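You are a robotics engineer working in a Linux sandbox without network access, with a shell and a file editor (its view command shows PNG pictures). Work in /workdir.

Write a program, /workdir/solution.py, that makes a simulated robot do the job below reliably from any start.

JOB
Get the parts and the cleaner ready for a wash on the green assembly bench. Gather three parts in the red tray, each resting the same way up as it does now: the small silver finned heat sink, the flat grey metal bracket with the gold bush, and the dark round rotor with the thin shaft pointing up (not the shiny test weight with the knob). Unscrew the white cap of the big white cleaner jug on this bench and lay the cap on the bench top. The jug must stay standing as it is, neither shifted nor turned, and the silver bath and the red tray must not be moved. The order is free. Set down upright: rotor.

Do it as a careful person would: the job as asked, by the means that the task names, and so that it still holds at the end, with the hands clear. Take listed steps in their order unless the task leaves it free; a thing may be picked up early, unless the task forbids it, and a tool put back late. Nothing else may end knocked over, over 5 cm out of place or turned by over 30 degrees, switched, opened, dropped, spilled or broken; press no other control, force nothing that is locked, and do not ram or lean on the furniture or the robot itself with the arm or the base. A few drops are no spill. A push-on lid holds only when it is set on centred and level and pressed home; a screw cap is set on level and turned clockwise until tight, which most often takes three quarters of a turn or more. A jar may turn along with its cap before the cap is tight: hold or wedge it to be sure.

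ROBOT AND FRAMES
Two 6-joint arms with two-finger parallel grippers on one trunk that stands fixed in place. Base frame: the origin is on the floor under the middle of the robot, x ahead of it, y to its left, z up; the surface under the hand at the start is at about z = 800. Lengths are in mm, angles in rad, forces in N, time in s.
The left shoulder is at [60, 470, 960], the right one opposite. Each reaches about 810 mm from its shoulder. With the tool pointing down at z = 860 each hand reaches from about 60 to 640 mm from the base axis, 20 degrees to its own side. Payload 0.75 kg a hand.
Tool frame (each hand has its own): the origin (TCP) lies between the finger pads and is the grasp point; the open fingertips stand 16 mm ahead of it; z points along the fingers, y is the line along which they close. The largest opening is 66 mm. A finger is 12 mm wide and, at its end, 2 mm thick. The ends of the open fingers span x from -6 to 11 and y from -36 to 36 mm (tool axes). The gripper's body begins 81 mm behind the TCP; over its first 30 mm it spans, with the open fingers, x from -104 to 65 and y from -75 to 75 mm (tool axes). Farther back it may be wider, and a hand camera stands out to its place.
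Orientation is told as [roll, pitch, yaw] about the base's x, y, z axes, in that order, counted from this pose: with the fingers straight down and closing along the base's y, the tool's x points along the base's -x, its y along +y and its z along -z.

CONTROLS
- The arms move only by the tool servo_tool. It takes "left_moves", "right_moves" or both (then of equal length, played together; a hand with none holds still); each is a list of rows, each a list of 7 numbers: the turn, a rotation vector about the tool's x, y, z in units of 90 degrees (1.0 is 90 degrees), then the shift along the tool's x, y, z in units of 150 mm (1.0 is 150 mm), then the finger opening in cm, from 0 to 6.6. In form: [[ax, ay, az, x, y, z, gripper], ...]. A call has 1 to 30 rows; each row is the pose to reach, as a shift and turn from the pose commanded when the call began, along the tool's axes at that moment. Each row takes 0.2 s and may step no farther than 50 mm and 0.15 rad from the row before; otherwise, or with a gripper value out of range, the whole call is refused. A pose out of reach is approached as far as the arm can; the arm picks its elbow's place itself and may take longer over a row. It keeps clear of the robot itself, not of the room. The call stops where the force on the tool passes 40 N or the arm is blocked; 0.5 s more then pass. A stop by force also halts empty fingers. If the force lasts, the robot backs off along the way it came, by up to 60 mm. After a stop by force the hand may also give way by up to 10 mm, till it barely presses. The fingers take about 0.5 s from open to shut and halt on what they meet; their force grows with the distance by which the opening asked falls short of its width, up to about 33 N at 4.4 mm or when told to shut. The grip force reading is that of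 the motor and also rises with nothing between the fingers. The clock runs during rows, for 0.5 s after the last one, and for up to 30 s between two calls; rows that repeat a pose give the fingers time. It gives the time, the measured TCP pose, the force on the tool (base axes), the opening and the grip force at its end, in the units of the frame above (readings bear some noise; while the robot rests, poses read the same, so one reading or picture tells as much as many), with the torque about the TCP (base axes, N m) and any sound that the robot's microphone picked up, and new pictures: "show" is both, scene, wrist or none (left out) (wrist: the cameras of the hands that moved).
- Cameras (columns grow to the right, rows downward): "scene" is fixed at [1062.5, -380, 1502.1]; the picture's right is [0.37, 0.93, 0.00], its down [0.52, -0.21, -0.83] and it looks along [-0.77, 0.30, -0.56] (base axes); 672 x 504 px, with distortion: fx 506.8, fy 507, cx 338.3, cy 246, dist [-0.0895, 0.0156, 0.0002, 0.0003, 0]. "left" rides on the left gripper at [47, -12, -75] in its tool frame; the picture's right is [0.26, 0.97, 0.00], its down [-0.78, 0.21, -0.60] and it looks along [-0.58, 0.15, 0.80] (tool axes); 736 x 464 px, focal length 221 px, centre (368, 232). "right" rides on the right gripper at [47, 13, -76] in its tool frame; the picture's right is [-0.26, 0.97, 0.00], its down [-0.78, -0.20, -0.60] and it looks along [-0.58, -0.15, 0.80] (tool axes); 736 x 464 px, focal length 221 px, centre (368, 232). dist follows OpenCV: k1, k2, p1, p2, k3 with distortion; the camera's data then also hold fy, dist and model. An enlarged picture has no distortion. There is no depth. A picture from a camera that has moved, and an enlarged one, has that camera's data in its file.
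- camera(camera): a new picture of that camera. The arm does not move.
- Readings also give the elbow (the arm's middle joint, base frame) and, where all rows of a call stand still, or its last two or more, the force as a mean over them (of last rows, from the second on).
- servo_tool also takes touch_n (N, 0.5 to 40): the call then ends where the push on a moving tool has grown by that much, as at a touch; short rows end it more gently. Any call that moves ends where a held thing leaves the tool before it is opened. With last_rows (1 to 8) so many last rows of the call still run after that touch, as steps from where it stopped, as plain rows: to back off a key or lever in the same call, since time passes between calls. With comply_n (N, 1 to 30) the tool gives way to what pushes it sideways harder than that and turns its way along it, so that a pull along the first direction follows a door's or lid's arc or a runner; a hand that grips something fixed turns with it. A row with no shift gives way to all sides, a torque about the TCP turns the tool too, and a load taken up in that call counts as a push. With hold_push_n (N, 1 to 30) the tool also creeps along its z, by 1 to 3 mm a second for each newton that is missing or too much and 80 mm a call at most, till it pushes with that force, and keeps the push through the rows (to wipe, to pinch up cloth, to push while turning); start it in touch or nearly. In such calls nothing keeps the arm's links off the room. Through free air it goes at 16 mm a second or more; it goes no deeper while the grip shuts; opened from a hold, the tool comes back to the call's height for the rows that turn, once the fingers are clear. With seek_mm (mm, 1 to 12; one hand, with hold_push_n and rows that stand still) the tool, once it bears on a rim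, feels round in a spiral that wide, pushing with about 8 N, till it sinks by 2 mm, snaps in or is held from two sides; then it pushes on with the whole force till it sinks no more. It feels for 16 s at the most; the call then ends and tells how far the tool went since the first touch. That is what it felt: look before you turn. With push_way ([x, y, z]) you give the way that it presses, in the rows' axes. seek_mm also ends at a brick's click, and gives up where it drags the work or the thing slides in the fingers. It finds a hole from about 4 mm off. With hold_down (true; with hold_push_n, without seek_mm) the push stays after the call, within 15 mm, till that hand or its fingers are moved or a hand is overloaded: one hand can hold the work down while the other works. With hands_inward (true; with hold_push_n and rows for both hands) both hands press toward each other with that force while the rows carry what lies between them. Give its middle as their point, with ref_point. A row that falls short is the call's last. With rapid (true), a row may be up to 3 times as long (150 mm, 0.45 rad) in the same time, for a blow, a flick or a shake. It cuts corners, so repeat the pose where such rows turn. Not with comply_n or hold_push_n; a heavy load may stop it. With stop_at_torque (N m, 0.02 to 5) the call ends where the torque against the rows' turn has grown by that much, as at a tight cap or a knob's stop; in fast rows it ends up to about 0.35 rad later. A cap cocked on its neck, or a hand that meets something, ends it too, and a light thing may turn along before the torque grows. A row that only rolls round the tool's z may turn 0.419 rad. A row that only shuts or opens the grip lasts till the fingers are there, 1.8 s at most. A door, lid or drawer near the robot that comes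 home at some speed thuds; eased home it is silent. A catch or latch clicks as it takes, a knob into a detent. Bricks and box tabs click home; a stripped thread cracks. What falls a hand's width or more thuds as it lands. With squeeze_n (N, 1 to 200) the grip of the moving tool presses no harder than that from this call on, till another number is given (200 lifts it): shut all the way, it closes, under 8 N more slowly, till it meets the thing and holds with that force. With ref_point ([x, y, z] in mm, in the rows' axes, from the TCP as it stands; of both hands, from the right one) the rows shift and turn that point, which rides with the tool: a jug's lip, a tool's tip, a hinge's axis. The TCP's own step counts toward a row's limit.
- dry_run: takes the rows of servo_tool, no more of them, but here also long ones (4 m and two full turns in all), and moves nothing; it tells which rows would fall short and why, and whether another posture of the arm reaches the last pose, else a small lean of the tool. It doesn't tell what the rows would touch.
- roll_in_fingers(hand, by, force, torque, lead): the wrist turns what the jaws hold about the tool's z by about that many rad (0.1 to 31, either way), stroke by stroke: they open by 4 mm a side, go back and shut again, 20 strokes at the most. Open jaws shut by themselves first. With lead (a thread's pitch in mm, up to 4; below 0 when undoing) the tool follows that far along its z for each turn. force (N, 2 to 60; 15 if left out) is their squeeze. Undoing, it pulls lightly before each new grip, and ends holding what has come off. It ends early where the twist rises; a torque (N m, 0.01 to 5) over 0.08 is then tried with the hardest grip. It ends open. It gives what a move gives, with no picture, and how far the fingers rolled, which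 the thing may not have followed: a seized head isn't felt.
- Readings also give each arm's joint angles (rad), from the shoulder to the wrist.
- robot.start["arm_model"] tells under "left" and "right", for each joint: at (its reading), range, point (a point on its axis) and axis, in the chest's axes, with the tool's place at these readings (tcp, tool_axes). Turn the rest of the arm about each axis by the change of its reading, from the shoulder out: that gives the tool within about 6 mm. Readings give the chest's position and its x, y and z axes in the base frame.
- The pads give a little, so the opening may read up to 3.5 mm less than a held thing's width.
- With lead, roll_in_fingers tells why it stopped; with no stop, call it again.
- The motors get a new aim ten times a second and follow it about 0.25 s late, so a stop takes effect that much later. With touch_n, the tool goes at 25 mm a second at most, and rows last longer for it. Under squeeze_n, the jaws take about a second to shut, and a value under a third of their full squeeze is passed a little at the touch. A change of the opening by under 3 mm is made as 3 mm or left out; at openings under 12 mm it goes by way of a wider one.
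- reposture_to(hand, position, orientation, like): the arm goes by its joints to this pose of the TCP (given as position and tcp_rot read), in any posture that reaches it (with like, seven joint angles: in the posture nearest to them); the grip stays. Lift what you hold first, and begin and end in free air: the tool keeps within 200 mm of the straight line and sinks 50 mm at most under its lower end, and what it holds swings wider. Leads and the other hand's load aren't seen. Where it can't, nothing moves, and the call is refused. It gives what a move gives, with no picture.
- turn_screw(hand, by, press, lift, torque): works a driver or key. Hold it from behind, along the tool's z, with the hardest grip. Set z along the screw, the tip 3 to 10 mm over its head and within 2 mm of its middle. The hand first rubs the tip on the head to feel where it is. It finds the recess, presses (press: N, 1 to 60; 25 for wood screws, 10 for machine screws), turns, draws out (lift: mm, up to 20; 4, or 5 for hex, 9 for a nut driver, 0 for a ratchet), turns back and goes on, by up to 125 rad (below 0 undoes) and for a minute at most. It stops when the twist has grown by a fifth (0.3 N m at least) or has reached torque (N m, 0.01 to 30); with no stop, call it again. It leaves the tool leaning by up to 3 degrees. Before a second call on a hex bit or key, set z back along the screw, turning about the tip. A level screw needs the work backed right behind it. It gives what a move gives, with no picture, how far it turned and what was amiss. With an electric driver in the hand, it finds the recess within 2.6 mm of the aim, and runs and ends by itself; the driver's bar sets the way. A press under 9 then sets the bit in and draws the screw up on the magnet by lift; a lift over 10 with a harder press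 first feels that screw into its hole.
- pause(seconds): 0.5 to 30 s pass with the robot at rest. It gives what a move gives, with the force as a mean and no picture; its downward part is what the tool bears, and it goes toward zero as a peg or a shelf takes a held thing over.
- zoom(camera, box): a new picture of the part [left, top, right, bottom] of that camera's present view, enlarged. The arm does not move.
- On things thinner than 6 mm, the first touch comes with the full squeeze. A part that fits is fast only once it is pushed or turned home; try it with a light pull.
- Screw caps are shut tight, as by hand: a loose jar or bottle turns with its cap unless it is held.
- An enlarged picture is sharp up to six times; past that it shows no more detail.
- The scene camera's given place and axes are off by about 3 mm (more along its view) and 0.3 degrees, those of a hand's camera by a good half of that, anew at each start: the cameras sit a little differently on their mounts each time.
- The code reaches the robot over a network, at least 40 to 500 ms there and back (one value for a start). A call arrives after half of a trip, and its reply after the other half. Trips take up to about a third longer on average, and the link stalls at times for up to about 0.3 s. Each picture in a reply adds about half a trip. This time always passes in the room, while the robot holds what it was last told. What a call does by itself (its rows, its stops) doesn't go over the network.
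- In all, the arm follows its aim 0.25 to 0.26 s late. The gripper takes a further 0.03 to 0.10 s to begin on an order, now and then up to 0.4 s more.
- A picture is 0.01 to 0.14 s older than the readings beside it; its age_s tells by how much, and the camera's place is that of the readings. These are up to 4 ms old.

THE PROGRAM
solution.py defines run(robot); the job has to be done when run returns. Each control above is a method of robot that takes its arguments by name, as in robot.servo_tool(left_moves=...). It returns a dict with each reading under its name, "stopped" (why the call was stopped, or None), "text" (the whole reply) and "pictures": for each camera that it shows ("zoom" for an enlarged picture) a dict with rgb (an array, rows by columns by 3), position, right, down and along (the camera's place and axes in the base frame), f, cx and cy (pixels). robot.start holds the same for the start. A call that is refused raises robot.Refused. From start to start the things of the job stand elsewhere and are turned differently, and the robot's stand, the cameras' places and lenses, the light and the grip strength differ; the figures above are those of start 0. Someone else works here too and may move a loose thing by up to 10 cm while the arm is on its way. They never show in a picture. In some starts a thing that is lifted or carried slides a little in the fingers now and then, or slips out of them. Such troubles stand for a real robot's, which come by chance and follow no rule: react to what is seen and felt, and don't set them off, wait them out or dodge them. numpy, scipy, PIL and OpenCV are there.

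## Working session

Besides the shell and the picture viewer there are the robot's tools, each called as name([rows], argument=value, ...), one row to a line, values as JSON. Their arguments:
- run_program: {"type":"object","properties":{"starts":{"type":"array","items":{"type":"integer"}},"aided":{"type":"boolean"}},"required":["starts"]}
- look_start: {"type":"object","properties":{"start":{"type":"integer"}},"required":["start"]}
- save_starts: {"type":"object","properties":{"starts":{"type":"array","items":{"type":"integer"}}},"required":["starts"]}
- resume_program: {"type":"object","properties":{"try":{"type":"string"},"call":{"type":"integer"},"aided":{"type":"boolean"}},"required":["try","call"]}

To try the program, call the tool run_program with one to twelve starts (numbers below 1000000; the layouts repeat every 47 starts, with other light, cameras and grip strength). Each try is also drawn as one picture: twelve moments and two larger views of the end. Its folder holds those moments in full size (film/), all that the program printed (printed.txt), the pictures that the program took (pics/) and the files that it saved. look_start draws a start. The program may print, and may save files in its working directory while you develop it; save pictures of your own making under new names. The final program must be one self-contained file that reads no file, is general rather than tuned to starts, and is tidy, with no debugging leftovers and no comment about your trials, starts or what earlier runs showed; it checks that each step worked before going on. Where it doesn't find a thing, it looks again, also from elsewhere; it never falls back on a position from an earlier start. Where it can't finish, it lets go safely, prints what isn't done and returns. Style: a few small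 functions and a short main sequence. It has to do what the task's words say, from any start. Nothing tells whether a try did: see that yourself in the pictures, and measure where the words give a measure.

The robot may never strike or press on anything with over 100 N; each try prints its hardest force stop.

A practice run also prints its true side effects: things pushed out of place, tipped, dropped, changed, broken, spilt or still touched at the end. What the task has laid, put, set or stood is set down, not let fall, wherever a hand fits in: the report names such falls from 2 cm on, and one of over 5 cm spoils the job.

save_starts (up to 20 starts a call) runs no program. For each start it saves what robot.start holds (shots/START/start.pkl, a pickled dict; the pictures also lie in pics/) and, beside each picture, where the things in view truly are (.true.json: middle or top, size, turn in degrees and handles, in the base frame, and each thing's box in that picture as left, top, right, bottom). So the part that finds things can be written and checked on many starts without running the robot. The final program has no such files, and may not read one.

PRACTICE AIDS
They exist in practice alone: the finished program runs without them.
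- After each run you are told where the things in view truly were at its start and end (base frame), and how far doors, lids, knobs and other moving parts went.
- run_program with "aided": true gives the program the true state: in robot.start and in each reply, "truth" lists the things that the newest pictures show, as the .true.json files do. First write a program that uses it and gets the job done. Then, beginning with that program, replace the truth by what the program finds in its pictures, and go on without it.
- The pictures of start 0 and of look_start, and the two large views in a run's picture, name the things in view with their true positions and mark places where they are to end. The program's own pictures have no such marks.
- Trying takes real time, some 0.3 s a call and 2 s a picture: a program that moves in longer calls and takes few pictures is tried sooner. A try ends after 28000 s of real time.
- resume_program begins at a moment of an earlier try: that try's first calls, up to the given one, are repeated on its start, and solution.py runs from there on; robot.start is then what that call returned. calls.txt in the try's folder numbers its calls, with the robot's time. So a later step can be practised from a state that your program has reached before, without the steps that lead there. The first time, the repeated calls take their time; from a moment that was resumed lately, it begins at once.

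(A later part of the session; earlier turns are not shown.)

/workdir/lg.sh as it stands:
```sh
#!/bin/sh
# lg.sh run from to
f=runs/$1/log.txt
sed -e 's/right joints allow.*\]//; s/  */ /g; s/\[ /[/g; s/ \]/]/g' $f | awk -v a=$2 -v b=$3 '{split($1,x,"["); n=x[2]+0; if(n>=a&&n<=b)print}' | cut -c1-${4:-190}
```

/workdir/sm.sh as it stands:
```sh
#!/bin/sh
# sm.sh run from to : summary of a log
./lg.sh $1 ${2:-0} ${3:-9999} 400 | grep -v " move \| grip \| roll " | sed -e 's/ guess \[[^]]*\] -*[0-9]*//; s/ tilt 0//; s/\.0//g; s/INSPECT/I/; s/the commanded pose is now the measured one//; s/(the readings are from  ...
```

run_program(starts=[3,23,24,25,26,27,28,30,32,33], aided=true)

```text
start 3: the program ran to its end; ended at 278 s after 188 calls; force stops 0; side effects: none; picture: runs/029_start3/film.png
truly, at the start (base frame, mm): heat sink middle [401.0, -349.0, 811.0], turned -156.0 degrees; tray middle [478.0, 27.0, 811.0], turned 180.0 degrees; bracket middle [559.0, -241.0, 811.0], turned -22.0 degrees; magnet rotor middle [615.0, -116.0, 825.0], turned 161.0 degrees; cleaner jug middle [449.0, 261.0, 997.0], turned 0.0 degrees; assembly bench top top [704.0, 450.0, 800.0], turned -90.0 degrees; cleaner jug cap middle [404.0, 261.0, 1108.0], turned 0.0 degrees; ultrasonic bath middle [445.0, 265.0, 890.0], turned 0.0 degrees
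truly, at the end (base frame, mm): heat sink middle [428.0, -3.0, 815.0], turned -89.0 degrees; tray middle [478.0, 27.0, 811.0], turned 180.0 degrees; bracket middle [528.0, 19.0, 815.0], turned 46.0 degrees; magnet rotor middle [416.0, 70.0, 829.0], turned 176.0 degrees; cleaner jug middle [448.0, 261.0, 997.0], turned 0.0 degrees; assembly bench top top [704.0, 450.0, 800.0], turned -90.0 degrees; ultrasonic bath middle [445.0, 265.0, 890.0], turned 0.0 degrees
truly, parts that move: ultrasonic bath timer knob turns from 0 (shut) to 270 (open) degrees: 0 at the start, 0 to 0 on the way, 0 at the end; ultrasonic bath power button slides from 0 (shut) to 2 (open) mm: -0 at the start, -0 to -0 on the way, -0 at the end; control unit screw slides from 0 (shut) to 6 (open) mm: 0 at the start, 0 to 6 on the way, 0 at the end; control unit lid turns from 0 (shut) to 110 (open) degrees: -0 at the start, -0 to -0 on the way, -0 at the end; bracket bush slides from 0 (shut) to 8 (open) mm: 0 at the start, 0 to 0 on the way, 0 at the end; connector pin row slides from 0 (shut) to 6 (open) mm: 0 at the start, 0 to 0 on the way, 0 at the end; control unit lid turns from 0 (shut) to 110 (open) degrees: -0 at the start, -0 to -0 on the way, -0 at the end; control unit lid turns from 0 (shut) to 110 (open) degrees: -0 at the start, -0 to -0 on the way, -0 at the end
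gather: stopped in row 5 (right hand): the held thing left the tool; the commanded pose is now the measured one

start 23: the program ran to its end; ended at 766 s after 521 calls; force stops 0; side effects: rough sink tipped; picture: runs/029_start23/film.png
truly, at the start (base frame, mm): heat sink middle [321.0, -406.0, 811.0], turned -170.0 degrees; tray middle [406.0, -163.0, 811.0], turned 84.0 degrees; bracket middle [463.0, -417.0, 811.0], turned -48.0 degrees; magnet rotor middle [539.0, -285.0, 825.0], turned 23.0 degrees; cleaner jug middle [399.0, 241.0, 997.0], turned 0.0 degrees; assembly bench top top [654.0, 350.0, 800.0], turned -90.0 degrees; cleaner jug cap middle [354.0, 241.0, 1108.0], turned 0.0 degrees; ultrasonic bath middle [395.0, 245.0, 890.0], turned 0.0 degrees; bracket bush middle [463.0, -417.0, 823.0], slid to 0.0 (shut 0.0, open 8.0)
truly, at the end (base frame, mm): heat sink middle [367.0, -250.0, 824.0], turned -148.0 degrees; tray middle [406.0, -163.0, 811.0], turned 84.0 degrees; bracket middle [407.0, -172.0, 815.0], turned 1.0 degrees; magnet rotor middle [415.0, -89.0, 829.0], turned 82.0 degrees; cleaner jug middle [398.0, 241.0, 997.0], turned 0.0 degrees; assembly bench top top [654.0, 350.0, 800.0], turned -90.0 degrees; cleaner jug cap middle [361.0, 476.0, 811.0], turned -166.0 degrees; ultrasonic bath middle [395.0, 245.0, 890.0], turned 0.0 degrees
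truly, parts that move: bracket bush slides from 0 (shut) to 8 (open) mm: 0 at the start, 0 to 0 on the way, 0 at the end; ultrasonic bath timer knob turns from 0 (shut) to 270 (open) degrees: 0 at the start, 0 to 0 on the way, 0 at the end; ultrasonic bath power button slides from 0 (shut) to 2 (open) mm: -0 at the start, -0 to -0 on the way, -0 at the end; control unit screw slides from 0 (shut) to 6 (open) mm: 0 at the start, 0 to 6 on the way, 6 at the end; control unit lid turns from 0 (shut) to 110 (open) degrees: -0 at the start, -0 to -0 on the way, -0 at the end; connector pin row slides from 0 (shut) to 6 (open) mm: 0 at the start, 0 to 0 on the way, 0 at the end; ioniser power switch turns from 0 (shut) to 90 (open) degrees: 0 at the start, 0 to 0 on the way, 0 at the end; control unit lid turns from 0 (shut) to 110 (open) degrees: -0 at the start, -0 to -0 on the way, -0 at the end
gather: stopped in row 9 (right hand): the held thing left the tool; the commanded pose is now the measured one
gather: the hand has no room at the heat sink
gather: the hand has no room at the heat sink
gather: not found: heat sink
gather: not found: heat sink
gather: not found: heat sink
gather: not found: heat sink
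gather: not found: heat sink
Not done: the heat sink is not known to be in its place.

start 24: the program ran to its end; ended at 262 s after 178 calls; force stops 0; side effects: none; picture: runs/029_start24/film.png
truly, at the start (base frame, mm): heat sink middle [370.0, -369.0, 811.0], turned -82.0 degrees; tray middle [450.0, -15.0, 811.0], turned 99.0 degrees; bracket middle [489.0, -359.0, 811.0], turned -22.0 degrees; magnet rotor middle [555.0, -191.0, 825.0], turned 155.0 degrees; cleaner jug middle [399.0, 238.0, 997.0], turned 0.0 degrees; assembly bench top top [654.0, 450.0, 800.0], turned -90.0 degrees; cleaner jug cap middle [354.0, 238.0, 1108.0], turned 0.0 degrees; ultrasonic bath middle [395.0, 242.0, 890.0], turned 0.0 degrees; bracket bush middle [489.0, -359.0, 823.0], slid to 0.0 (shut 0.0, open 8.0)
truly, at the end (base frame, mm): heat sink middle [436.0, -67.0, 815.0], turned -180.0 degrees; tray middle [450.0, -15.0, 811.0], turned 99.0 degrees; bracket middle [444.0, 22.0, 815.0], turned 74.0 degrees; magnet rotor middle [496.0, -61.0, 829.0], turned 152.0 degrees; cleaner jug middle [399.0, 238.0, 997.0], turned 0.0 degrees; assembly bench top top [654.0, 450.0, 800.0], turned -90.0 degrees; ultrasonic bath middle [395.0, 242.0, 890.0], turned 0.0 degrees
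truly, parts that move: bracket bush slides from 0 (shut) to 8 (open) mm: 0 at the start, 0 to 0 on the way, 0 at the end; ultrasonic bath timer knob turns from 0 (shut) to 270 (open) degrees: 0 at the start, 0 to 0 on the way, 0 at the end; ultrasonic bath power button slides from 0 (shut) to 2 (open) mm: -0 at the start, -0 to -0 on the way, -0 at the end; control unit screw slides from 0 (shut) to 6 (open) mm: 0 at the start, 0 to 6 on the way, 6 at the end; control unit lid turns from 0 (shut) to 110 (open) degrees: -0 at the start, -0 to -0 on the way, -0 at the end; connector pin row slides from 0 (shut) to 6 (open) mm: 0 at the start, 0 to 0 on the way, 0 at the end; ioniser power switch turns from 0 (shut) to 90 (open) degrees: 0 at the start, 0 to 0 on the way, 0 at the end; control unit lid turns from 0 (shut) to 110 (open) degrees: -0 at the start, -0 to -0 on the way, -0 at the end

start 25: the program ran to its end; ended at 220 s after 162 calls; force stops 2, the hardest at 40 N; side effects: none; picture: runs/029_start25/film.png
truly, at the start (base frame, mm): heat sink middle [380.0, -168.0, 811.0], turned 118.0 degrees; tray middle [394.0, 12.0, 811.0], turned -95.0 degrees; bracket middle [463.0, -308.0, 811.0], turned -175.0 degrees; magnet rotor middle [613.0, -52.0, 825.0], turned 40.0 degrees; cleaner jug middle [449.0, 345.0, 997.0], turned 0.0 degrees; assembly bench top top [704.0, 550.0, 800.0], turned -90.0 degrees; cleaner jug cap middle [404.0, 345.0, 1108.0], turned 0.0 degrees; ultrasonic bath middle [445.0, 348.0, 890.0], turned 0.0 degrees; bracket bush middle [463.0, -308.0, 823.0], slid to 0.0 (shut 0.0, open 8.0)
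truly, at the end (base frame, mm): heat sink middle [367.0, 37.0, 815.0], turned 105.0 degrees; tray middle [394.0, 12.0, 811.0], turned -95.0 degrees; bracket middle [399.0, -39.0, 815.0], turned -151.0 degrees; magnet rotor middle [422.0, 69.0, 829.0], turned 50.0 degrees; cleaner jug middle [449.0, 345.0, 997.0], turned 0.0 degrees; assembly bench top top [704.0, 550.0, 800.0], turned -90.0 degrees; ultrasonic bath middle [445.0, 348.0, 890.0], turned 0.0 degrees; cleaner jug cap middle [413.0, 575.0, 811.0], turned -155.0 degrees
truly, parts that move: bracket bush slides from 0 (shut) to 8 (open) mm: 0 at the start, 0 to 0 on the way, 0 at the end; control unit screw slides from 0 (shut) to 6 (open) mm: 0 at the start, 0 to 6 on the way, 0 at the end; control unit lid turns from 0 (shut) to 110 (open) degrees: -0 at the start, -0 to -0 on the way, -0 at the end; connector pin row slides from 0 (shut) to 6 (open) mm: 0 at the start, 0 to 0 on the way, 0 at the end; control unit lid turns from 0 (shut) to 110 (open) degrees: -0 at the start, -0 to -0 on the way, -0 at the end; control unit lid turns from 0 (shut) to 110 (open) degrees: -0 at the start, -0 to -0 on the way, -0 at the end

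start 26: the program ran to its end; ended at 224 s after 179 calls; force stops 0; side effects: none; picture: runs/029_start26/film.png
truly, at the start (base frame, mm): heat sink middle [360.0, -250.0, 811.0], turned -85.0 degrees; tray middle [392.0, -22.0, 811.0], turned -28.0 degrees; bracket middle [455.0, -344.0, 811.0], turned -61.0 degrees; magnet rotor middle [625.0, -309.0, 825.0], turned -135.0 degrees; cleaner jug middle [399.0, 288.0, 997.0], turned 0.0 degrees; assembly bench top top [654.0, 400.0, 800.0], turned -90.0 degrees; cleaner jug cap middle [354.0, 289.0, 1108.0], turned 0.0 degrees; ultrasonic bath middle [395.0, 292.0, 890.0], turned 0.0 degrees; bracket bush middle [455.0, -344.0, 823.0], slid to 0.0 (shut 0.0, open 8.0)
truly, at the end (base frame, mm): heat sink middle [334.0, -32.0, 815.0], turned -121.0 degrees; tray middle [392.0, -22.0, 811.0], turned -28.0 degrees; bracket middle [440.0, -45.0, 815.0], turned 75.0 degrees; magnet rotor middle [370.0, 26.0, 829.0], turned -120.0 degrees; cleaner jug middle [398.0, 288.0, 997.0], turned 1.0 degrees; assembly bench top top [654.0, 400.0, 800.0], turned -90.0 degrees; ultrasonic bath middle [395.0, 292.0, 890.0], turned 0.0 degrees; cleaner jug cap middle [367.0, 516.0, 811.0], turned -148.0 degrees
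truly, parts that move: bracket bush slides from 0 (shut) to 8 (open) mm: 0 at the start, 0 to 0 on the way, 0 at the end; control unit lid turns from 0 (shut) to 110 (open) degrees: -0 at the start, -0 to -0 on the way, -0 at the end; control unit lid turns from 0 (shut) to 110 (open) degrees: -0 at the start, -0 to -0 on the way, -0 at the end; control unit lid turns from 0 (shut) to 110 (open) degrees: -0 at the start, -0 to -0 on the way, -0 at the end; control unit screw slides from 0 (shut) to 6 (open) mm: 6 at the start, 6 to 6 on the way, 6 at the end; connector pin row slides from 0 (shut) to 6 (open) mm: 0 at the start, 0 to 0 on the way, 0 at the end; ultrasonic bath timer knob turns from 0 (shut) to 270 (open) degrees: 0 at the start, 0 to 0 on the way, 0 at the end; ioniser power switch turns from 0 (shut) to 90 (open) degrees: 0 at the start, 0 to 0 on the way, 0 at the end

start 27: the program ran to its end; ended at 268 s after 185 calls; force stops 0; side effects: none; picture: runs/029_start27/film.png
truly, at the start (base frame, mm): heat sink middle [417.0, -362.0, 811.0], turned 27.0 degrees; tray middle [489.0, 11.0, 811.0], turned 180.0 degrees; bracket middle [540.0, -386.0, 811.0], turned 63.0 degrees; magnet rotor middle [692.0, -389.0, 825.0], turned 134.0 degrees; cleaner jug middle [449.0, 229.0, 997.0], turned 0.0 degrees; assembly bench top top [704.0, 350.0, 800.0], turned -90.0 degrees; cleaner jug cap middle [404.0, 229.0, 1108.0], turned 0.0 degrees; ultrasonic bath middle [445.0, 233.0, 890.0], turned 0.0 degrees; bracket bush middle [540.0, -386.0, 823.0], slid to 0.0 (shut 0.0, open 8.0)
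truly, at the end (base frame, mm): heat sink middle [483.0, -10.0, 815.0], turned 60.0 degrees; tray middle [489.0, 11.0, 811.0], turned 180.0 degrees; bracket middle [563.0, 7.0, 815.0], turned 71.0 degrees; magnet rotor middle [423.0, 8.0, 829.0], turned 104.0 degrees; cleaner jug middle [449.0, 228.0, 997.0], turned 1.0 degrees; assembly bench top top [704.0, 350.0, 800.0], turned -90.0 degrees; ultrasonic bath middle [445.0, 233.0, 890.0], turned 0.0 degrees
truly, parts that move: bracket bush slides from 0 (shut) to 8 (open) mm: 0 at the start, 0 to 0 on the way, 0 at the end; ultrasonic bath timer knob turns from 0 (shut) to 270 (open) degrees: 0 at the start, 0 to 0 on the way, 0 at the end; ultrasonic bath power button slides from 0 (shut) to 2 (open) mm: -0 at the start, -0 to -0 on the way, -0 at the end; control unit screw slides from 0 (shut) to 6 (open) mm: 0 at the start, 0 to 6 on the way, 6 at the end; control unit lid turns from 0 (shut) to 110 (open) degrees: -0 at the start, -0 to -0 on the way, -0 at the end; control unit lid turns from 0 (shut) to 110 (open) degrees: -0 at the start, -0 to -0 on the way, -0 at the end; control unit lid turns from 0 (shut) to 110 (open) degrees: -0 at the start, -0 to -0 on the way, -0 at the end; connector pin row slides from 0 (shut) to 6 (open) mm: 0 at the start, 0 to 0 on the way, 0 at the end
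gather: stopped in row 5 (right hand): the held thing left the tool; the commanded pose is now the measured one

start 28: the program ran to its end; ended at 214 s after 157 calls; force stops 0; side effects: none; picture: runs/029_start28/film.png
truly, at the start (base frame, mm): heat sink middle [306.0, -217.0, 811.0], turned 112.0 degrees; tray middle [408.0, -37.0, 811.0], turned 38.0 degrees; bracket middle [592.0, -399.0, 811.0], turned -147.0 degrees; magnet rotor middle [635.0, -308.0, 825.0], turned -172.0 degrees; cleaner jug middle [399.0, 205.0, 997.0], turned 0.0 degrees; assembly bench top top [654.0, 300.0, 800.0], turned -90.0 degrees; cleaner jug cap middle [354.0, 205.0, 1108.0], turned 0.0 degrees; ultrasonic bath middle [395.0, 209.0, 890.0], turned 0.0 degrees; bracket bush middle [592.0, -399.0, 823.0], slid to 0.0 (shut 0.0, open 8.0)
truly, at the end (base frame, mm): heat sink middle [371.0, -82.0, 815.0], turned 44.0 degrees; tray middle [408.0, -37.0, 811.0], turned 38.0 degrees; bracket middle [421.0, -35.0, 815.0], turned -46.0 degrees; magnet rotor middle [486.0, 1.0, 829.0], turned 173.0 degrees; cleaner jug middle [399.0, 206.0, 997.0], turned 0.0 degrees; assembly bench top top [654.0, 300.0, 800.0], turned -90.0 degrees; cleaner jug cap middle [364.0, 439.0, 811.0], turned -168.0 degrees; ultrasonic bath middle [395.0, 209.0, 890.0], turned 0.0 degrees
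truly, parts that move: bracket bush slides from 0 (shut) to 8 (open) mm: 0 at the start, 0 to 0 on the way, 0 at the end; ultrasonic bath timer knob turns from 0 (shut) to 270 (open) degrees: 0 at the start, 0 to 0 on the way, 0 at the end; ultrasonic bath power button slides from 0 (shut) to 2 (open) mm: -0 at the start, -0 to -0 on the way, -0 at the end; control unit screw slides from 0 (shut) to 6 (open) mm: 0 at the start, 0 to 6 on the way, 6 at the end; control unit lid turns from 0 (shut) to 110 (open) degrees: -0 at the start, -0 to -0 on the way, -0 at the end; control unit lid turns from 0 (shut) to 110 (open) degrees: -0 at the start, -0 to -0 on the way, -0 at the end; control unit lid turns from 0 (shut) to 110 (open) degrees: -0 at the start, -0 to -0 on the way, -0 at the end; connector pin row slides from 0 (shut) to 6 (open) mm: 0 at the start, 0 to 0 on the way, 0 at the end

start 30: the program ran to its end; ended at 250 s after 158 calls; force stops 0; side effects: none; picture: runs/029_start30/film.png
truly, at the start (base frame, mm): heat sink middle [363.0, -215.0, 811.0], turned -125.0 degrees; tray middle [441.0, 3.0, 811.0], turned -168.0 degrees; bracket middle [479.0, -276.0, 811.0], turned 57.0 degrees; magnet rotor middle [598.0, -183.0, 825.0], turned -111.0 degrees; cleaner jug middle [449.0, 372.0, 997.0], turned 0.0 degrees; assembly bench top top [704.0, 450.0, 800.0], turned -90.0 degrees; cleaner jug cap middle [404.0, 372.0, 1108.0], turned 0.0 degrees; ultrasonic bath middle [445.0, 376.0, 890.0], turned 0.0 degrees; ultrasonic bath timer knob middle [479.0, 279.0, 832.0], turned to 0.0 degrees (shut 0.0, open 270.0); bracket bush middle [479.0, -276.0, 823.0], slid to 0.0 (shut 0.0, open 8.0); ultrasonic bath power button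 middle [539.0, 285.0, 826.0], slid to -0.0 (shut 0.0, open 2.0)
truly, at the end (base frame, mm): heat sink middle [395.0, -36.0, 815.0], turned -90.0 degrees; tray middle [441.0, 3.0, 811.0], turned -168.0 degrees; bracket middle [482.0, 4.0, 815.0], turned 45.0 degrees; magnet rotor middle [380.0, 22.0, 829.0], turned -22.0 degrees; cleaner jug middle [450.0, 375.0, 997.0], turned -1.0 degrees; assembly bench top top [704.0, 450.0, 800.0], turned -90.0 degrees; ultrasonic bath middle [445.0, 376.0, 890.0], turned 0.0 degrees; cleaner jug cap middle [421.0, 599.0, 811.0], turned -143.0 degrees; ultrasonic bath timer knob middle [479.0, 279.0, 832.0], turned to 0.0 degrees (shut 0.0, open 270.0); ultrasonic bath power button middle [539.0, 285.0, 826.0], slid to -0.0 (shut 0.0, open 2.0)
truly, parts that move: ultrasonic bath timer knob turns from 0 (shut) to 270 (open) degrees: 0 at the start, 0 to 0 on the way, 0 at the end; bracket bush slides from 0 (shut) to 8 (open) mm: 0 at the start, 0 to 0 on the way, 0 at the end; ultrasonic bath power button slides from 0 (shut) to 2 (open) mm: -0 at the start, -0 to -0 on the way, -0 at the end; control unit screw slides from 0 (shut) to 6 (open) mm: 0 at the start, 0 to 6 on the way, 6 at the end; control unit lid turns from 0 (shut) to 110 (open) degrees: -0 at the start, -0 to -0 on the way, -0 at the end; connector pin row slides from 0 (shut) to 6 (open) mm: 0 at the start, 0 to 0 on the way, 0 at the end; ioniser power switch turns from 0 (shut) to 90 (open) degrees: 0 at the start, 0 to 0 on the way, 0 at the end

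start 32: the program ran to its end; ended at 206 s after 156 calls; force stops 0; side effects: none; picture: runs/029_start32/film.png
truly, at the start (base frame, mm): heat sink middle [394.0, -286.0, 811.0], turned 138.0 degrees; tray middle [451.0, -38.0, 811.0], turned 80.0 degrees; bracket middle [595.0, -194.0, 811.0], turned 94.0 degrees; magnet rotor middle [698.0, -237.0, 825.0], turned -100.0 degrees; cleaner jug middle [399.0, 284.0, 997.0], turned 0.0 degrees; assembly bench top top [654.0, 400.0, 800.0], turned -90.0 degrees; cleaner jug cap middle [354.0, 284.0, 1108.0], turned 0.0 degrees; ultrasonic bath middle [395.0, 288.0, 890.0], turned 0.0 degrees; ultrasonic bath timer knob middle [429.0, 191.0, 832.0], turned to 0.0 degrees (shut 0.0, open 270.0)
truly, at the end (base frame, mm): heat sink middle [425.0, -4.0, 815.0], turned 180.0 degrees; tray middle [451.0, -38.0, 811.0], turned 80.0 degrees; bracket middle [440.0, -85.0, 815.0], turned 30.0 degrees; magnet rotor middle [498.0, -4.0, 829.0], turned -116.0 degrees; cleaner jug middle [398.0, 284.0, 997.0], turned 0.0 degrees; assembly bench top top [654.0, 400.0, 800.0], turned -90.0 degrees; ultrasonic bath middle [395.0, 288.0, 890.0], turned 0.0 degrees; cleaner jug cap middle [349.0, 518.0, 811.0], turned -150.0 degrees; ultrasonic bath timer knob middle [429.0, 191.0, 832.0], turned to 0.0 degrees (shut 0.0, open 270.0)
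truly, parts that move: ultrasonic bath timer knob turns from 0 (shut) to 270 (open) degrees: 0 at the start, 0 to 0 on the way, 0 at the end; ultrasonic bath power button slides from 0 (shut) to 2 (open) mm: -0 at the start, -0 to -0 on the way, -0 at the end; control unit screw slides from 0 (shut) to 6 (open) mm: 0 at the start, 0 to 6 on the way, 6 at the end; control unit lid turns from 0 (shut) to 110 (open) degrees: -0 at the start, -0 to -0 on the way, -0 at the end; control unit lid turns from 0 (shut) to 110 (open) degrees: -0 at the start, -0 to -0 on the way, -0 at the end; control unit lid turns from 0 (shut) to 110 (open) degrees: -0 at the start, -0 to -0 on the way, -0 at the end; bracket bush slides from 0 (shut) to 8 (open) mm: 0 at the start, 0 to 0 on the way, 0 at the end; connector pin row slides from 0 (shut) to 6 (open) mm: 0 at the start, 0 to 0 on the way, 0 at the end

start 33: the program ran to its end; ended at 213 s after 152 calls; force stops 0; side effects: none; picture: runs/029_start33/film.png
truly, at the start (base frame, mm): heat sink middle [358.0, -327.0, 811.0], turned -85.0 degrees; tray middle [466.0, -108.0, 811.0], turned 163.0 degrees; bracket middle [630.0, -386.0, 811.0], turned 108.0 degrees; magnet rotor middle [595.0, -259.0, 825.0], turned 24.0 degrees; cleaner jug middle [449.0, 243.0, 997.0], turned 0.0 degrees; assembly bench top top [704.0, 450.0, 800.0], turned -90.0 degrees; cleaner jug cap middle [404.0, 243.0, 1108.0], turned 0.0 degrees; ultrasonic bath middle [445.0, 247.0, 890.0], turned 0.0 degrees
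truly, at the end (base frame, mm): heat sink middle [407.0, -122.0, 815.0], turned -29.0 degrees; tray middle [466.0, -108.0, 811.0], turned 163.0 degrees; bracket middle [523.0, -125.0, 815.0], turned 60.0 degrees; magnet rotor middle [432.0, -50.0, 829.0], turned 94.0 degrees; cleaner jug middle [449.0, 244.0, 997.0], turned -1.0 degrees; assembly bench top top [704.0, 450.0, 800.0], turned -90.0 degrees; cleaner jug cap middle [398.0, 464.0, 811.0], turned -161.0 degrees; ultrasonic bath middle [445.0, 247.0, 890.0], turned 0.0 degrees
truly, parts that move: control unit screw slides from 0 (shut) to 6 (open) mm: 0 at the start, 0 to 6 on the way, 6 at the end; control unit lid turns from 0 (shut) to 110 (open) degrees: -0 at the start, -0 to -0 on the way, -0 at the end; control unit lid turns from 0 (shut) to 110 (open) degrees: -0 at the start, -0 to -0 on the way, -0 at the end; control unit lid turns from 0 (shut) to 110 (open) degrees: -0 at the start, -0 to -0 on the way, -0 at the end; bracket bush slides from 0 (shut) to 8 (open) mm: 0 at the start, 0 to 0 on the way, 0 at the end; connector pin row slides from 0 (shut) to 6 (open) mm: 0 at the start, 0 to 0 on the way, 0 at the end; ioniser power switch turns from 0 (shut) to 90 (open) degrees: 0 at the start, 0 to 0 on the way, 0 at the end; ioniser rotor turns from 0 (shut) to 360 (open) degrees: -0 at the start, -0 to -0 on the way, -0 at the end
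```

```bash
cd /workdir; ./sm.sh 029_start23 60 260 170
```

```text
[60 92s] FIND heat sink [0.8, 0.72] [326.3 -405.8 800.] 10 true [321, -406, 811] -170
[62 92s] FIND rotor [0.87, 0.84] [538.2 -286. 800.] -0 true [539, -285, 825] 23
[63 92s] TRAY [0.95] False
[66 106s] I 5 bracket [0.92] [463.9 -413.7 799.1] 132 true [463, -417, 811] -48 skew [-1.3 -0.1 -0.4]
[66 106s] PLAN bracket angle 180 lean 0 effort 0 2 spot [404. -173. 801.4] 180 clear 42 29
[68 108s] I 6 bracket [0.92] [463.5 -414.8 799.] 131 true [463, -417, 811] -48 skew [-1.3 -0. -0.4]
[72 114s] CARRY 54
[75 120s] TRAY [0.86] False
[82 130s] I 7 bracket [0.93] [405.3 -170.5 803.5] -179 true [408, -172, 815] 1 skew [-1.3 -0. -0.4]
[87 136s] FIND heat sink [0.8, 0.73] [326.3 -405.8 800.] 10 true [321, -406, 811] -170
[89 136s] FIND rotor [0.87, 0.84] [538.2 -286. 800.] -0 true [539, -285, 825] 23
[90 136s] TRAY [0.95] False
[93 146s] I 8 heat sink [0.87] [319.8 -403.1 797.9] 9 true [321, -406, 811] -170 skew [-0.9 -0. -0.4]
[93 146s] PLAN heat sink angle 0 lean 0 effort 0 2 spot [412. -93.4 801.4] 75 clear 52 18
[95 148s] I 9 heat sink [0.89] [320.1 -404.3 797.8] 9 true [321, -406, 811] -170 skew [-0.9 0.4 -0.4]
[99 155s] CARRY 61
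[101 160s] TEXT / stopped in row 9 (right hand): the held thing left the tool; 
[101 160s] SAYS gather: stopped in row 9 (right hand): the held thing left the tool; 
[108 168s] FIND tray [0.95, 0.95] [404.7 -163. 800.] 84 true [406, -163, 811] 84
[111 174s] I 10 tray [0.95] [405.6 -163.3 798.2] 84 true [406, -163, 811] 84 skew [-1.6 -0.1 -0.4]
[112 174s] I 11 bracket [0.93] [405.2 -173.1 803.8] -179 true [407, -172, 815] 1 skew [-1.5 0.1 -0.4]
[125 178s] FIND heat sink [0.59, 0.45, 0.44, 0.54, 0.45, 0.45, 0.48, 0.45, 0.45, 0.38, 0.31] False true [367, -250, 824] -148 tilt 90
[129 178s] FIND heat sink [0.14, 0.13, 0.16, 0.15, 0.15, 0.76, 0.76] [373.3 -259.5 825.] -150 TILT 88 true [367, -250, 824] -148 tilt 90
[131 178s] FIND rotor [0.86, 0.84] [538.9 -286.2 800.] -0 true [539, -285, 825] 23
[132 178s] TRAY [0.95] False
[136 207s] I 12 heat sink [0.81, 0.69, 0.81, 0.81, 0.81] [369.1 -265.4 820.9] -36 TILT 90 TILT 88 true [367, -250, 824] -148 tilt 90 skew [-1.5 0.1 -0.4]
[136 207s] PLAN heat sink angle -90 lean 1 effort 58 7 spot [550. -375. 800.] 165 clear -1 45
[138 210s] I 13 heat sink [0.82, 0.82, 0.81, 0.82, 0.81] [369.7 -265.9 821.2] -5 TILT 93 TILT 90 true [367, -250, 824] -148 tilt 90 skew [-1.5 0.1 -0.4]
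[138 210s] SAYS gather: the hand has no room at the heat sink
[146 222s] FIND tray [0.95, 0.95] [405.6 -163.4 800.] 84 true [406, -163, 811] 84
[149 227s] I 14 tray [0.95] [405.6 -163.3 797.9] 84 true [406, -163, 811] 84 skew [-1.6 -0. -0.4]
[150 227s] I 15 bracket [0.94] [405.5 -173. 803.7] -179 true [407, -172, 815] 1 skew [-1.6 0.1 -0.4]
[162 232s] FIND heat sink [0.6, 0.45, 0.53, 0.45, 0.46, 0.48, 0.45, 0.45, 0.39, 0.4] False true [367, -250, 824] -148 tilt 90
[172 232s] FIND heat sink [0.76, 0.76, 0.68, 0.51, 0.52, 0.28, 0.32, 0.32, 0.76, 0.76, 0.76, 0.53] [373.6 -259.5 825.3] -152 TILT 88 true [367, -250, 824] -148 tilt 90
[174 232s] FIND rotor [0.87, 0.83] [538.9 -286.2 800.] -0 true [539, -285, 825] 23
[175 232s] TRAY [0.95] False
[179 267s] I 16 heat sink [0.81, 0.82, 0.81, 0.82, 0.81] [368.5 -265.8 821.] -18 TILT 91 TILT 88 true [367, -250, 824] -148 tilt 90 skew [-1.6 0.1 -0.4]
[179 267s] PLAN heat sink angle -90 lean 1 effort 62 7 spot [550. -375. 800.] 165 clear -1 45
[181 270s] I 17 heat sink [0.81, 0.81, 0.8, 0.81, 0.81] [369.9 -265.6 821.] -7 TILT 92 TILT 91 true [367, -250, 824] -148 tilt 90 skew [-1.6 0.1 -0.4]
[181 270s] SAYS gather: the hand has no room at the heat sink
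[189 282s] FIND tray [0.95, 0.95] [405.6 -163.4 800.] 84 true [406, -163, 811] 84
[192 287s] I 18 tray [0.95] [405.4 -163.1 797.7] 84 true [406, -163, 811] 84 skew [-1.6 -0. -0.4]
[193 287s] I 19 bracket [0.93] [405.6 -172.8 803.6] -179 true [407, -172, 815] 1 skew [-1.6 0. -0.4]
[205 292s] FIND heat sink [0.57, 0.45, 0.54, 0.44, 0.45, 0.49, 0.45, 0.44, 0.33, 0.4] False true [367, -250, 824] -148 tilt 90
[216 292s] FIND heat sink [0.76, 0.75, 0.76, 0.52, 0.52, 0.52, 0.3, 0.31, 0.33, 0.76, 0.75, 0.76] False true [367, -250, 824] -148 tilt 90
[218 292s] FIND rotor [0.87, 0.83] [538.7 -285.9 800.] -0 true [539, -285, 825] 23
[219 292s] TRAY [0.95] False
[223 328s] I 20 rotor [0.85, 0.85, 0.85, 0.84, 0.84] [535.5 -284.7 802.5] 0 true [539, -285, 825] 23 skew [-1.5 1.4 -0.4]
[223 328s] PLAN rotor angle 15 lean 0 effort 0 1 spot [412.5 -93.4 801.7] 60 clear 25 22
[226 331s] I 21 rotor [0.82, 0.82, 0.82, 0.82, 0.82] [536.2 -284.8 800.6] 0 true [539, -285, 825] 23 skew [-1.3 1.2 -0.4]
[230 338s] CARRY 61
[233 344s] TRAY [0.88] False
[240 354s] I 22 rotor [0.88] [412.2 -93. 806.] 60 true [415, -89, 829] 82 skew [-1.7 1.8 -0.4]
[251 361s] FIND heat sink [0.55, 0.45, 0.53, 0.44, 0.47, 0.44, 0.32, 0.39] False true [367, -250, 824] -148 tilt 90
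```

View /workdir/runs/029_start23/film.png

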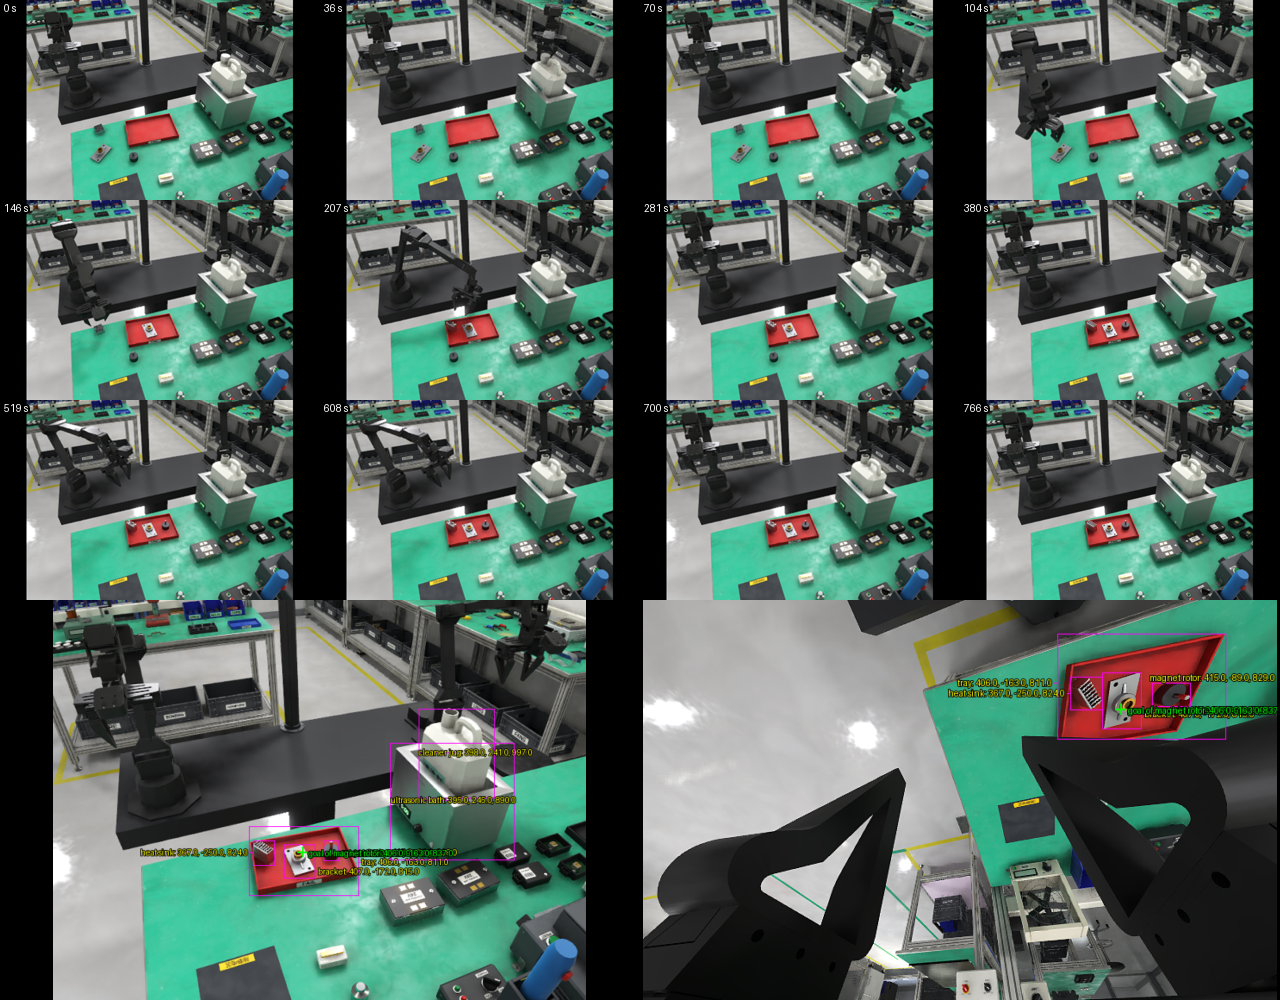

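```bash
cd /workdir; cat mks.sh sab.py; cat t22.py | head -50; for d in runs/029_*; do echo $d; grep -h "INSPECT\|FIND" $d/log.txt | grep -o "\(heat sink\|bracket\|rotor\).*true \[[^]]*\]" | sed -e 's/ \[.*true/ /' | sort | uniq -c | tr '\n' ';' | sed 's/\.0//g; s/  */ /g'; echo; done
```

```text
#!/bin/sh
# mks.sh "['rotor']" "['bracket','heat sink']" seed
(cat core.py dbg.py; echo "SABLIST = $1; SKIP = $2; SEED = ${3:-0}"; cat sab.py) > solution.py

# ======== sabotage (development only) ========
_SAB = SABLIST
_rng = None
_carry = Job.carry
def _sab_carry(j, arm, name, spot, grip):
    global _rng
    if name not in _SAB: return _carry(j, arm, name, spot, grip)
    _SAB.remove(name)
    if _rng is None: _rng = np.random.default_rng(int(j.things['tray'].place[0] * 1000) + SEED)
    part = j.things[name]
    arm.reach(arm.pose.raised(60), 6, 15)
    if name == 'rotor':
        opts = []
        for _ in range(600):
            a = _rng.uniform(0, 2 * np.pi); w = _rng.uniform(0, .5)
            place = part.place * (1 - w) + spot.place * w + _rng.normal(0, 25, 3); place[2] = BENCH + 45
            pose = Pose(place, turn(1.4 * np.array([np.cos(a), np.sin(a), 0])) @ turn(UP * _rng.uniform(-1.5, 1.5)) @ part.axes)
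            opts.append((float(effort(arm, name, grip, pose, j.things, False)) + 30 * in_tray(j.things, place, 50), pose))
        opts.sort(key=lambda o: o[0]); c, pose = opts[_rng.integers(12)]
        arm.cross(pose.then(grip).raised(30), 25); arm.move(pose.then(grip), 20)
    else:
        tray = j.things['tray']; opts = []
        for _ in range(200):
            k = _rng.integers(2); p = _rng.uniform(-1, 1, 3) * [90, 50, 0]; p[k] = _rng.choice([-1, 1]) * ([118, 78][k] + _rng.choice([-1, 1]) * _rng.uniform(5, 22))
            pose = standing(tray.of(p) + UP * 50, spot.yaw + _rng.uniform(-.6, .6))
            opts.append((float(effort(arm, name, grip, pose, j.things, False)) + pose.distance(part) / 30, pose))
        opts.sort(key=lambda o: o[0]); c, pose = opts[_rng.integers(10)]
        arm.cross(pose.then(grip), 25)
    arm.grip(OPEN)
    raise Trouble('SABOTAGE')
Job.carry = _sab_carry
_init = Job.__init__
def _init2(j, robot):
    _init(j, robot); j.find(j.left, 'bath'); j.done |= {'cap', *SKIP}
Job.__init__ = _init2
Job.survey_ = Job.survey
def survey(j):
    j.done -= set(SKIP); j.survey_(); j.done |= set(SKIP)
Job.survey = survey
import glob,json,cv2,numpy as np,core as C,ov
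from core import *
def load(f):
    j=json.load(open(f)); p={k:(np.array(v) if isinstance(v,list) else v) for k,v in j.items()}
    p['rgb']=cv2.imread(f[:-5]+'.png')[...,::-1].copy(); return p
S=SHAPES['heat sink']; imgs=[]
def go(p,c,tag):
    line=tag
    for t in [(0,0,0)]+FALLEN['heat sink']:
        m=ranked(matches(p,S,S.resting(np.array([*c,800.]),turn(t)),30,.07,6)); top=m[0]
        line+=f' | {top[0]:.2f}'
        if t==LYING[0]:
            other=[s for s,q in m if q.axes[:,2]@top[1].axes[:,2]<.85]; line+=f' ({other[0] if other else 0:.2f})'
            im=ov.draw(p,S._replace(pieces=S.lying),top[1]); x,y=project(p,top[1].of([0,0,11])).astype(int); r=int(50*pixels_per_mm(p,np.array([*c,818.])))
            imgs.append(im[max(y-r,0):y+r,max(x-r,0):x+r])
    print(line)
for run,a,b,c in [('027_start4',55,110,[512,-147]),('027_start8',290,450,[278,-249]),('027_start8',520,640,[296,-234])]:
    best=None
    for f in sorted(glob.glob(f'runs/{run}/pics/*_zoom.json')):
        n=int(f.split('/')[-1][:3])
        if not a<=n<=b: continue
        p=load(f); px=project(p,[*c,818]); d=np.linalg.norm(px-np.array(p['rgb'].shape[1::-1])/2)
        if p['position'][2]>1300 and p['f']>1800 and d<130 and (best is None or d<best[0]): best=(d,p)
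    go(best[1],c,run)
for spec in '027_start4:25 027_start4:28 027_start4:29 027_start8:21 027_start8:33'.split():
    d=ov.load(spec); go(d['pic'],d['guess'][0][:2],spec)
ov.sheet(imgs,4,320,'v/a.png')
runs/029_start23
 7 bracket [407, -172, 815]; 1 bracket [408, -172, 815]; 3 bracket [463, -417, 811]; 4 heat sink [321, -406, 811]; 25 heat sink [367, -250, 824]; 5 rotor [415, -89, 829]; 7 rotor [539, -285, 825];
runs/029_start24
 2 bracket [444, 22, 815]; 5 bracket [489, -359, 811]; 4 heat sink [370, -369, 811]; 2 heat sink [436, -67, 815]; 2 rotor [496, -61, 829]; 3 rotor [555, -191, 825];
runs/029_start25
 2 bracket [399, -39, 815]; 5 bracket [463, -308, 811]; 1 heat sink [367, 36, 815]; 1 heat sink [367, 37, 815]; 4 heat sink [380, -168, 811]; 2 rotor [422, 69, 829]; 3 rotor [613, -52, 825];
runs/029_start26
 2 bracket [440, -45, 815]; 5 bracket [455, -344, 811]; 1 heat sink [334, -32, 815]; 1 heat sink [334, -33, 815]; 3 heat sink [360, -250, 811]; 2 rotor [370, 26, 829]; 4 rotor [625, -309, 825];
runs/029_start27
 3 bracket [540, -386, 811]; 5 bracket [540, -387, 811]; 2 bracket [563, 7, 815]; 4 heat sink [417, -362, 811]; 2 heat sink [483, -10, 815]; 2 rotor [423, 8, 829]; 5 rotor [692, -389, 825];
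runs/029_start28
 2 bracket [421, -35, 815]; 3 bracket [592, -399, 811]; 5 heat sink [306, -217, 811]; 2 heat sink [371, -82, 815]; 2 rotor [486, 1, 829]; 4 rotor [635, -308, 825];
runs/029_start3
 2 bracket [528, 19, 815]; 5 bracket [559, -241, 811]; 3 bracket [561, -238, 811]; 4 heat sink [401, -349, 811]; 3 heat sink [428, -3, 815]; 3 rotor [416, 70, 829]; 3 rotor [615, -116, 825];
runs/029_start30
 4 bracket [479, -276, 811]; 2 bracket [482, 4, 815]; 3 heat sink [363, -215, 811]; 2 heat sink [395, -36, 815]; 2 rotor [380, 22, 829]; 5 rotor [598, -183, 825];
runs/029_start32
 2 bracket [440, -85, 815]; 5 bracket [595, -194, 811]; 4 heat sink [394, -286, 811]; 2 heat sink [425, -4, 815]; 2 rotor [498, -4, 829]; 3 rotor [698, -237, 825];
runs/029_start33
 2 bracket [523, -125, 815]; 5 bracket [630, -386, 811]; 3 heat sink [358, -327, 811]; 2 heat sink [407, -122, 815]; 2 rotor [432, -50, 829]; 4 rotor [595, -259, 825];
```

```bash
cd /workdir; cat ov.py; for r in 028_start4 028_start8 028_start12 028_start11; do echo $r; ./sm.sh $r 0 9999 200 | grep "heat sink" | tail -n +4 | sed -e 's/ skew.*//' | head -8; done
```

```text
"""python ov.py out.png cols size run:N run:N ... : overlay of hand fits"""
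import sys,glob,pickle,cv2,numpy as np
import core as C
def load(spec):
    r,n=spec.split(':'); return pickle.load(open(glob.glob(f'runs/{r}/ins{int(n):02d}.pkl')[0],'rb'))
def draw(pic,shape,pose,img=None,col=(0,255,255),k=1):
    img=img if img is not None else pic['rgb'].copy()
    for p in shape.pieces:
        h=cv2.convexHull((C.project(pic,pose.of(p.corners))*16*k-8).astype(np.int32)); cv2.polylines(img,[h],True,col,1,cv2.LINE_AA,4)
    return img
def sheet(imgs,cols,size,out):
    t=[]
    for im in imgs:
        s=size/max(im.shape[:2]); im=cv2.resize(im,None,fx=s,fy=s,interpolation=cv2.INTER_AREA); t.append(im)
    H=max(i.shape[0] for i in t); t=[cv2.copyMakeBorder(i,0,H-i.shape[0]+2,0,size-i.shape[1]+2,0) for i in t]
    while len(t)%cols: t.append(np.zeros_like(t[0]))
    cv2.imwrite(out,np.vstack([np.hstack(t[i:i+cols]) for i in range(0,len(t),cols)])[:,:,::-1])
if __name__=='__main__':
    imgs=[]
    for spec in sys.argv[4:]:
        d=load(spec); pic=d['pic']; img=pic['rgb'].copy()
        cs,_=cv2.findContours(pic['hidden'].astype(np.uint8),cv2.RETR_LIST,cv2.CHAIN_APPROX_SIMPLE); cv2.drawContours(img,cs,-1,(255,0,255),1)
        sh=C.SHAPES[d['name']]
        sc,pose=C.best_of(C.matches(pic,sh,C.Pose(*d['guess']).place,40,.07,2))
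        draw(pic,sh,pose,img); cv2.putText(img,f"{spec} {sc:.2f}",(5,25),0,.8,(255,255,0),2); imgs.append(img)
    sheet(imgs,int(sys.argv[2]),int(sys.argv[3]),sys.argv[1])
028_start4
[22 37s] I 3 heat sink [0.89] [553.2 -186.3 801.2] 123 true [550, -185, 811] 124
[49 76s] FIND heat sink [0.46, 0.38, 0.26, 0.39, 0.34] False true [532, -167, 811] -154 tilt 180
[51 76s] FIND heat sink [0.34, 0.23, 0.23, 0.26, 0.23] False true [532, -167, 811] -154 tilt 180
[90 150s] FIND heat sink [0.48, 0.26, 0.33, 0.26, 0.39, 0.35] False true [532, -167, 811] -154 tilt 180
[93 150s] FIND heat sink [0.23, 0.14, 0.16, 0.15, 0.2, 0.33, 0.25, 0.24, 0.26, 0.24] False true [532, -167, 811] -154 tilt 180
[133 228s] FIND heat sink [0.47, 0.33, 0.27, 0.4, 0.34] False true [532, -167, 811] -154 tilt 180
[136 228s] FIND heat sink [0.23, 0.19, 0.17, 0.15, 0.2, 0.32, 0.22, 0.24, 0.26, 0.23] False true [532, -167, 811] -154 tilt 180
[184 317s] FIND heat sink [0.47, 0.26, 0.32, 0.27, 0.39, 0.35] False true [532, -167, 811] -154 tilt 180
028_start8
[56 86s] PLAN heat sink angle 180 lean 0 effort 0 0 spot [399.9 -78.3 803.3] -150 clear 134 21
[58 89s] I 6 heat sink [0.9] [357.3 -505.2 800.8] 121 true [357, -506, 811] 121
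[92 132s] FIND heat sink [0.44, 0.34, 0.34, 0.38, 0.41] False true [284, -235, 858] -135 tilt 1
[95 132s] FIND heat sink [0.37, 0.27, 0.26, 0.25, 0.27, 0.34, 0.31, 0.29, 0.27, 0.25] False true [284, -235, 858] -135 tilt 1
[141 214s] FIND heat sink [0.44, 0.38, 0.37, 0.38, 0.42] False true [284, -235, 858] -135 tilt 1
[145 214s] FIND heat sink [0.37, 0.28, 0.25, 0.25, 0.27, 0.33, 0.31, 0.26, 0.28, 0.26, 0.3, 0.28] False true [284, -235, 858] -135 tilt 1
[195 302s] FIND heat sink [0.48, 0.28, 0.27, 0.37, 0.35, 0.41, 0.35] False true [284, -235, 858] -135 tilt 1
[199 302s] FIND heat sink [0.33, 0.26, 0.25, 0.25, 0.27, 0.28, 0.27, 0.26, 0.27, 0.26, 0.35, 0.32] False true [284, -235, 858] -135 tilt 1
028_start12
[70 83s] PLAN heat sink angle 180 lean 0 effort 0 0 spot [440.7 -75.2 809.7] -135 clear 69 21
[72 84s] I 6 heat sink [0.89] [395.8 -395.2 798.9] 130 true [394, -398, 811] 132
[99 114s] FIND heat sink [0.42, 0.3, 0.3, 0.35, 0.38] False true [396, -152, 864] -129 tilt 1
[101 114s] FIND heat sink [0.32, 0.32, 0.28, 0.28, 0.26] False true [396, -152, 864] -129 tilt 1
[147 172s] FIND heat sink [0.43, 0.3, 0.39, 0.37, 0.38] False true [396, -152, 864] -129 tilt 1
[149 172s] FIND heat sink [0.33, 0.29, 0.29, 0.29, 0.27] False true [396, -152, 864] -129 tilt 1
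[181 208s] FIND heat sink [0.3, 0.34, 0.31, 0.33, 0.45, 0.31, 0.31, 0.3, 0.39] False true [396, -152, 864] -129 tilt 1
[212 234s] SAYS gather: not found: heat sink, rotor
028_start11
[115 124s] I 8 heat sink [0.88] [370.3 -212. 796.6] 61 true [370, -211, 811] -119
[115 124s] PLAN heat sink angle 0 lean 0 effort 0 1 spot [436.2 -56.2 807.7] 105 clear 44 20
[117 126s] I 9 heat sink [0.89] [371.5 -212.8 795.6] 61 true [370, -211, 811] -119
[144 156s] FIND heat sink [0.37, 0.24, 0.39, 0.36, 0.33] False true [443, -108, 831] -69 tilt 90
[153 156s] FIND heat sink [0.25, 0.21, 0.21, 0.2, 0.2, 0.41, 0.41, 0.6, 0.61, 0.61, 0.58, 0.58] [444.4 -109.5 818.6] 127 TILT 29 true [443, -108, 831] -69 tilt 90
[187 205s] FIND heat sink [0.44, 0.29, 0.4, 0.35, 0.31] False true [443, -108, 831] -69 tilt 90
[196 205s] FIND heat sink [0.27, 0.22, 0.21, 0.2, 0.21, 0.41, 0.4, 0.6, 0.62, 0.61, 0.57, 0.59] [445.1 -109.9 817.9] 126 TILT 28 true [443, -108, 831] -69 tilt 90
[251 289s] FIND heat sink [0.4, 0.29, 0.41, 0.34, 0.34] False true [443, -108, 831] -69 tilt 90
```

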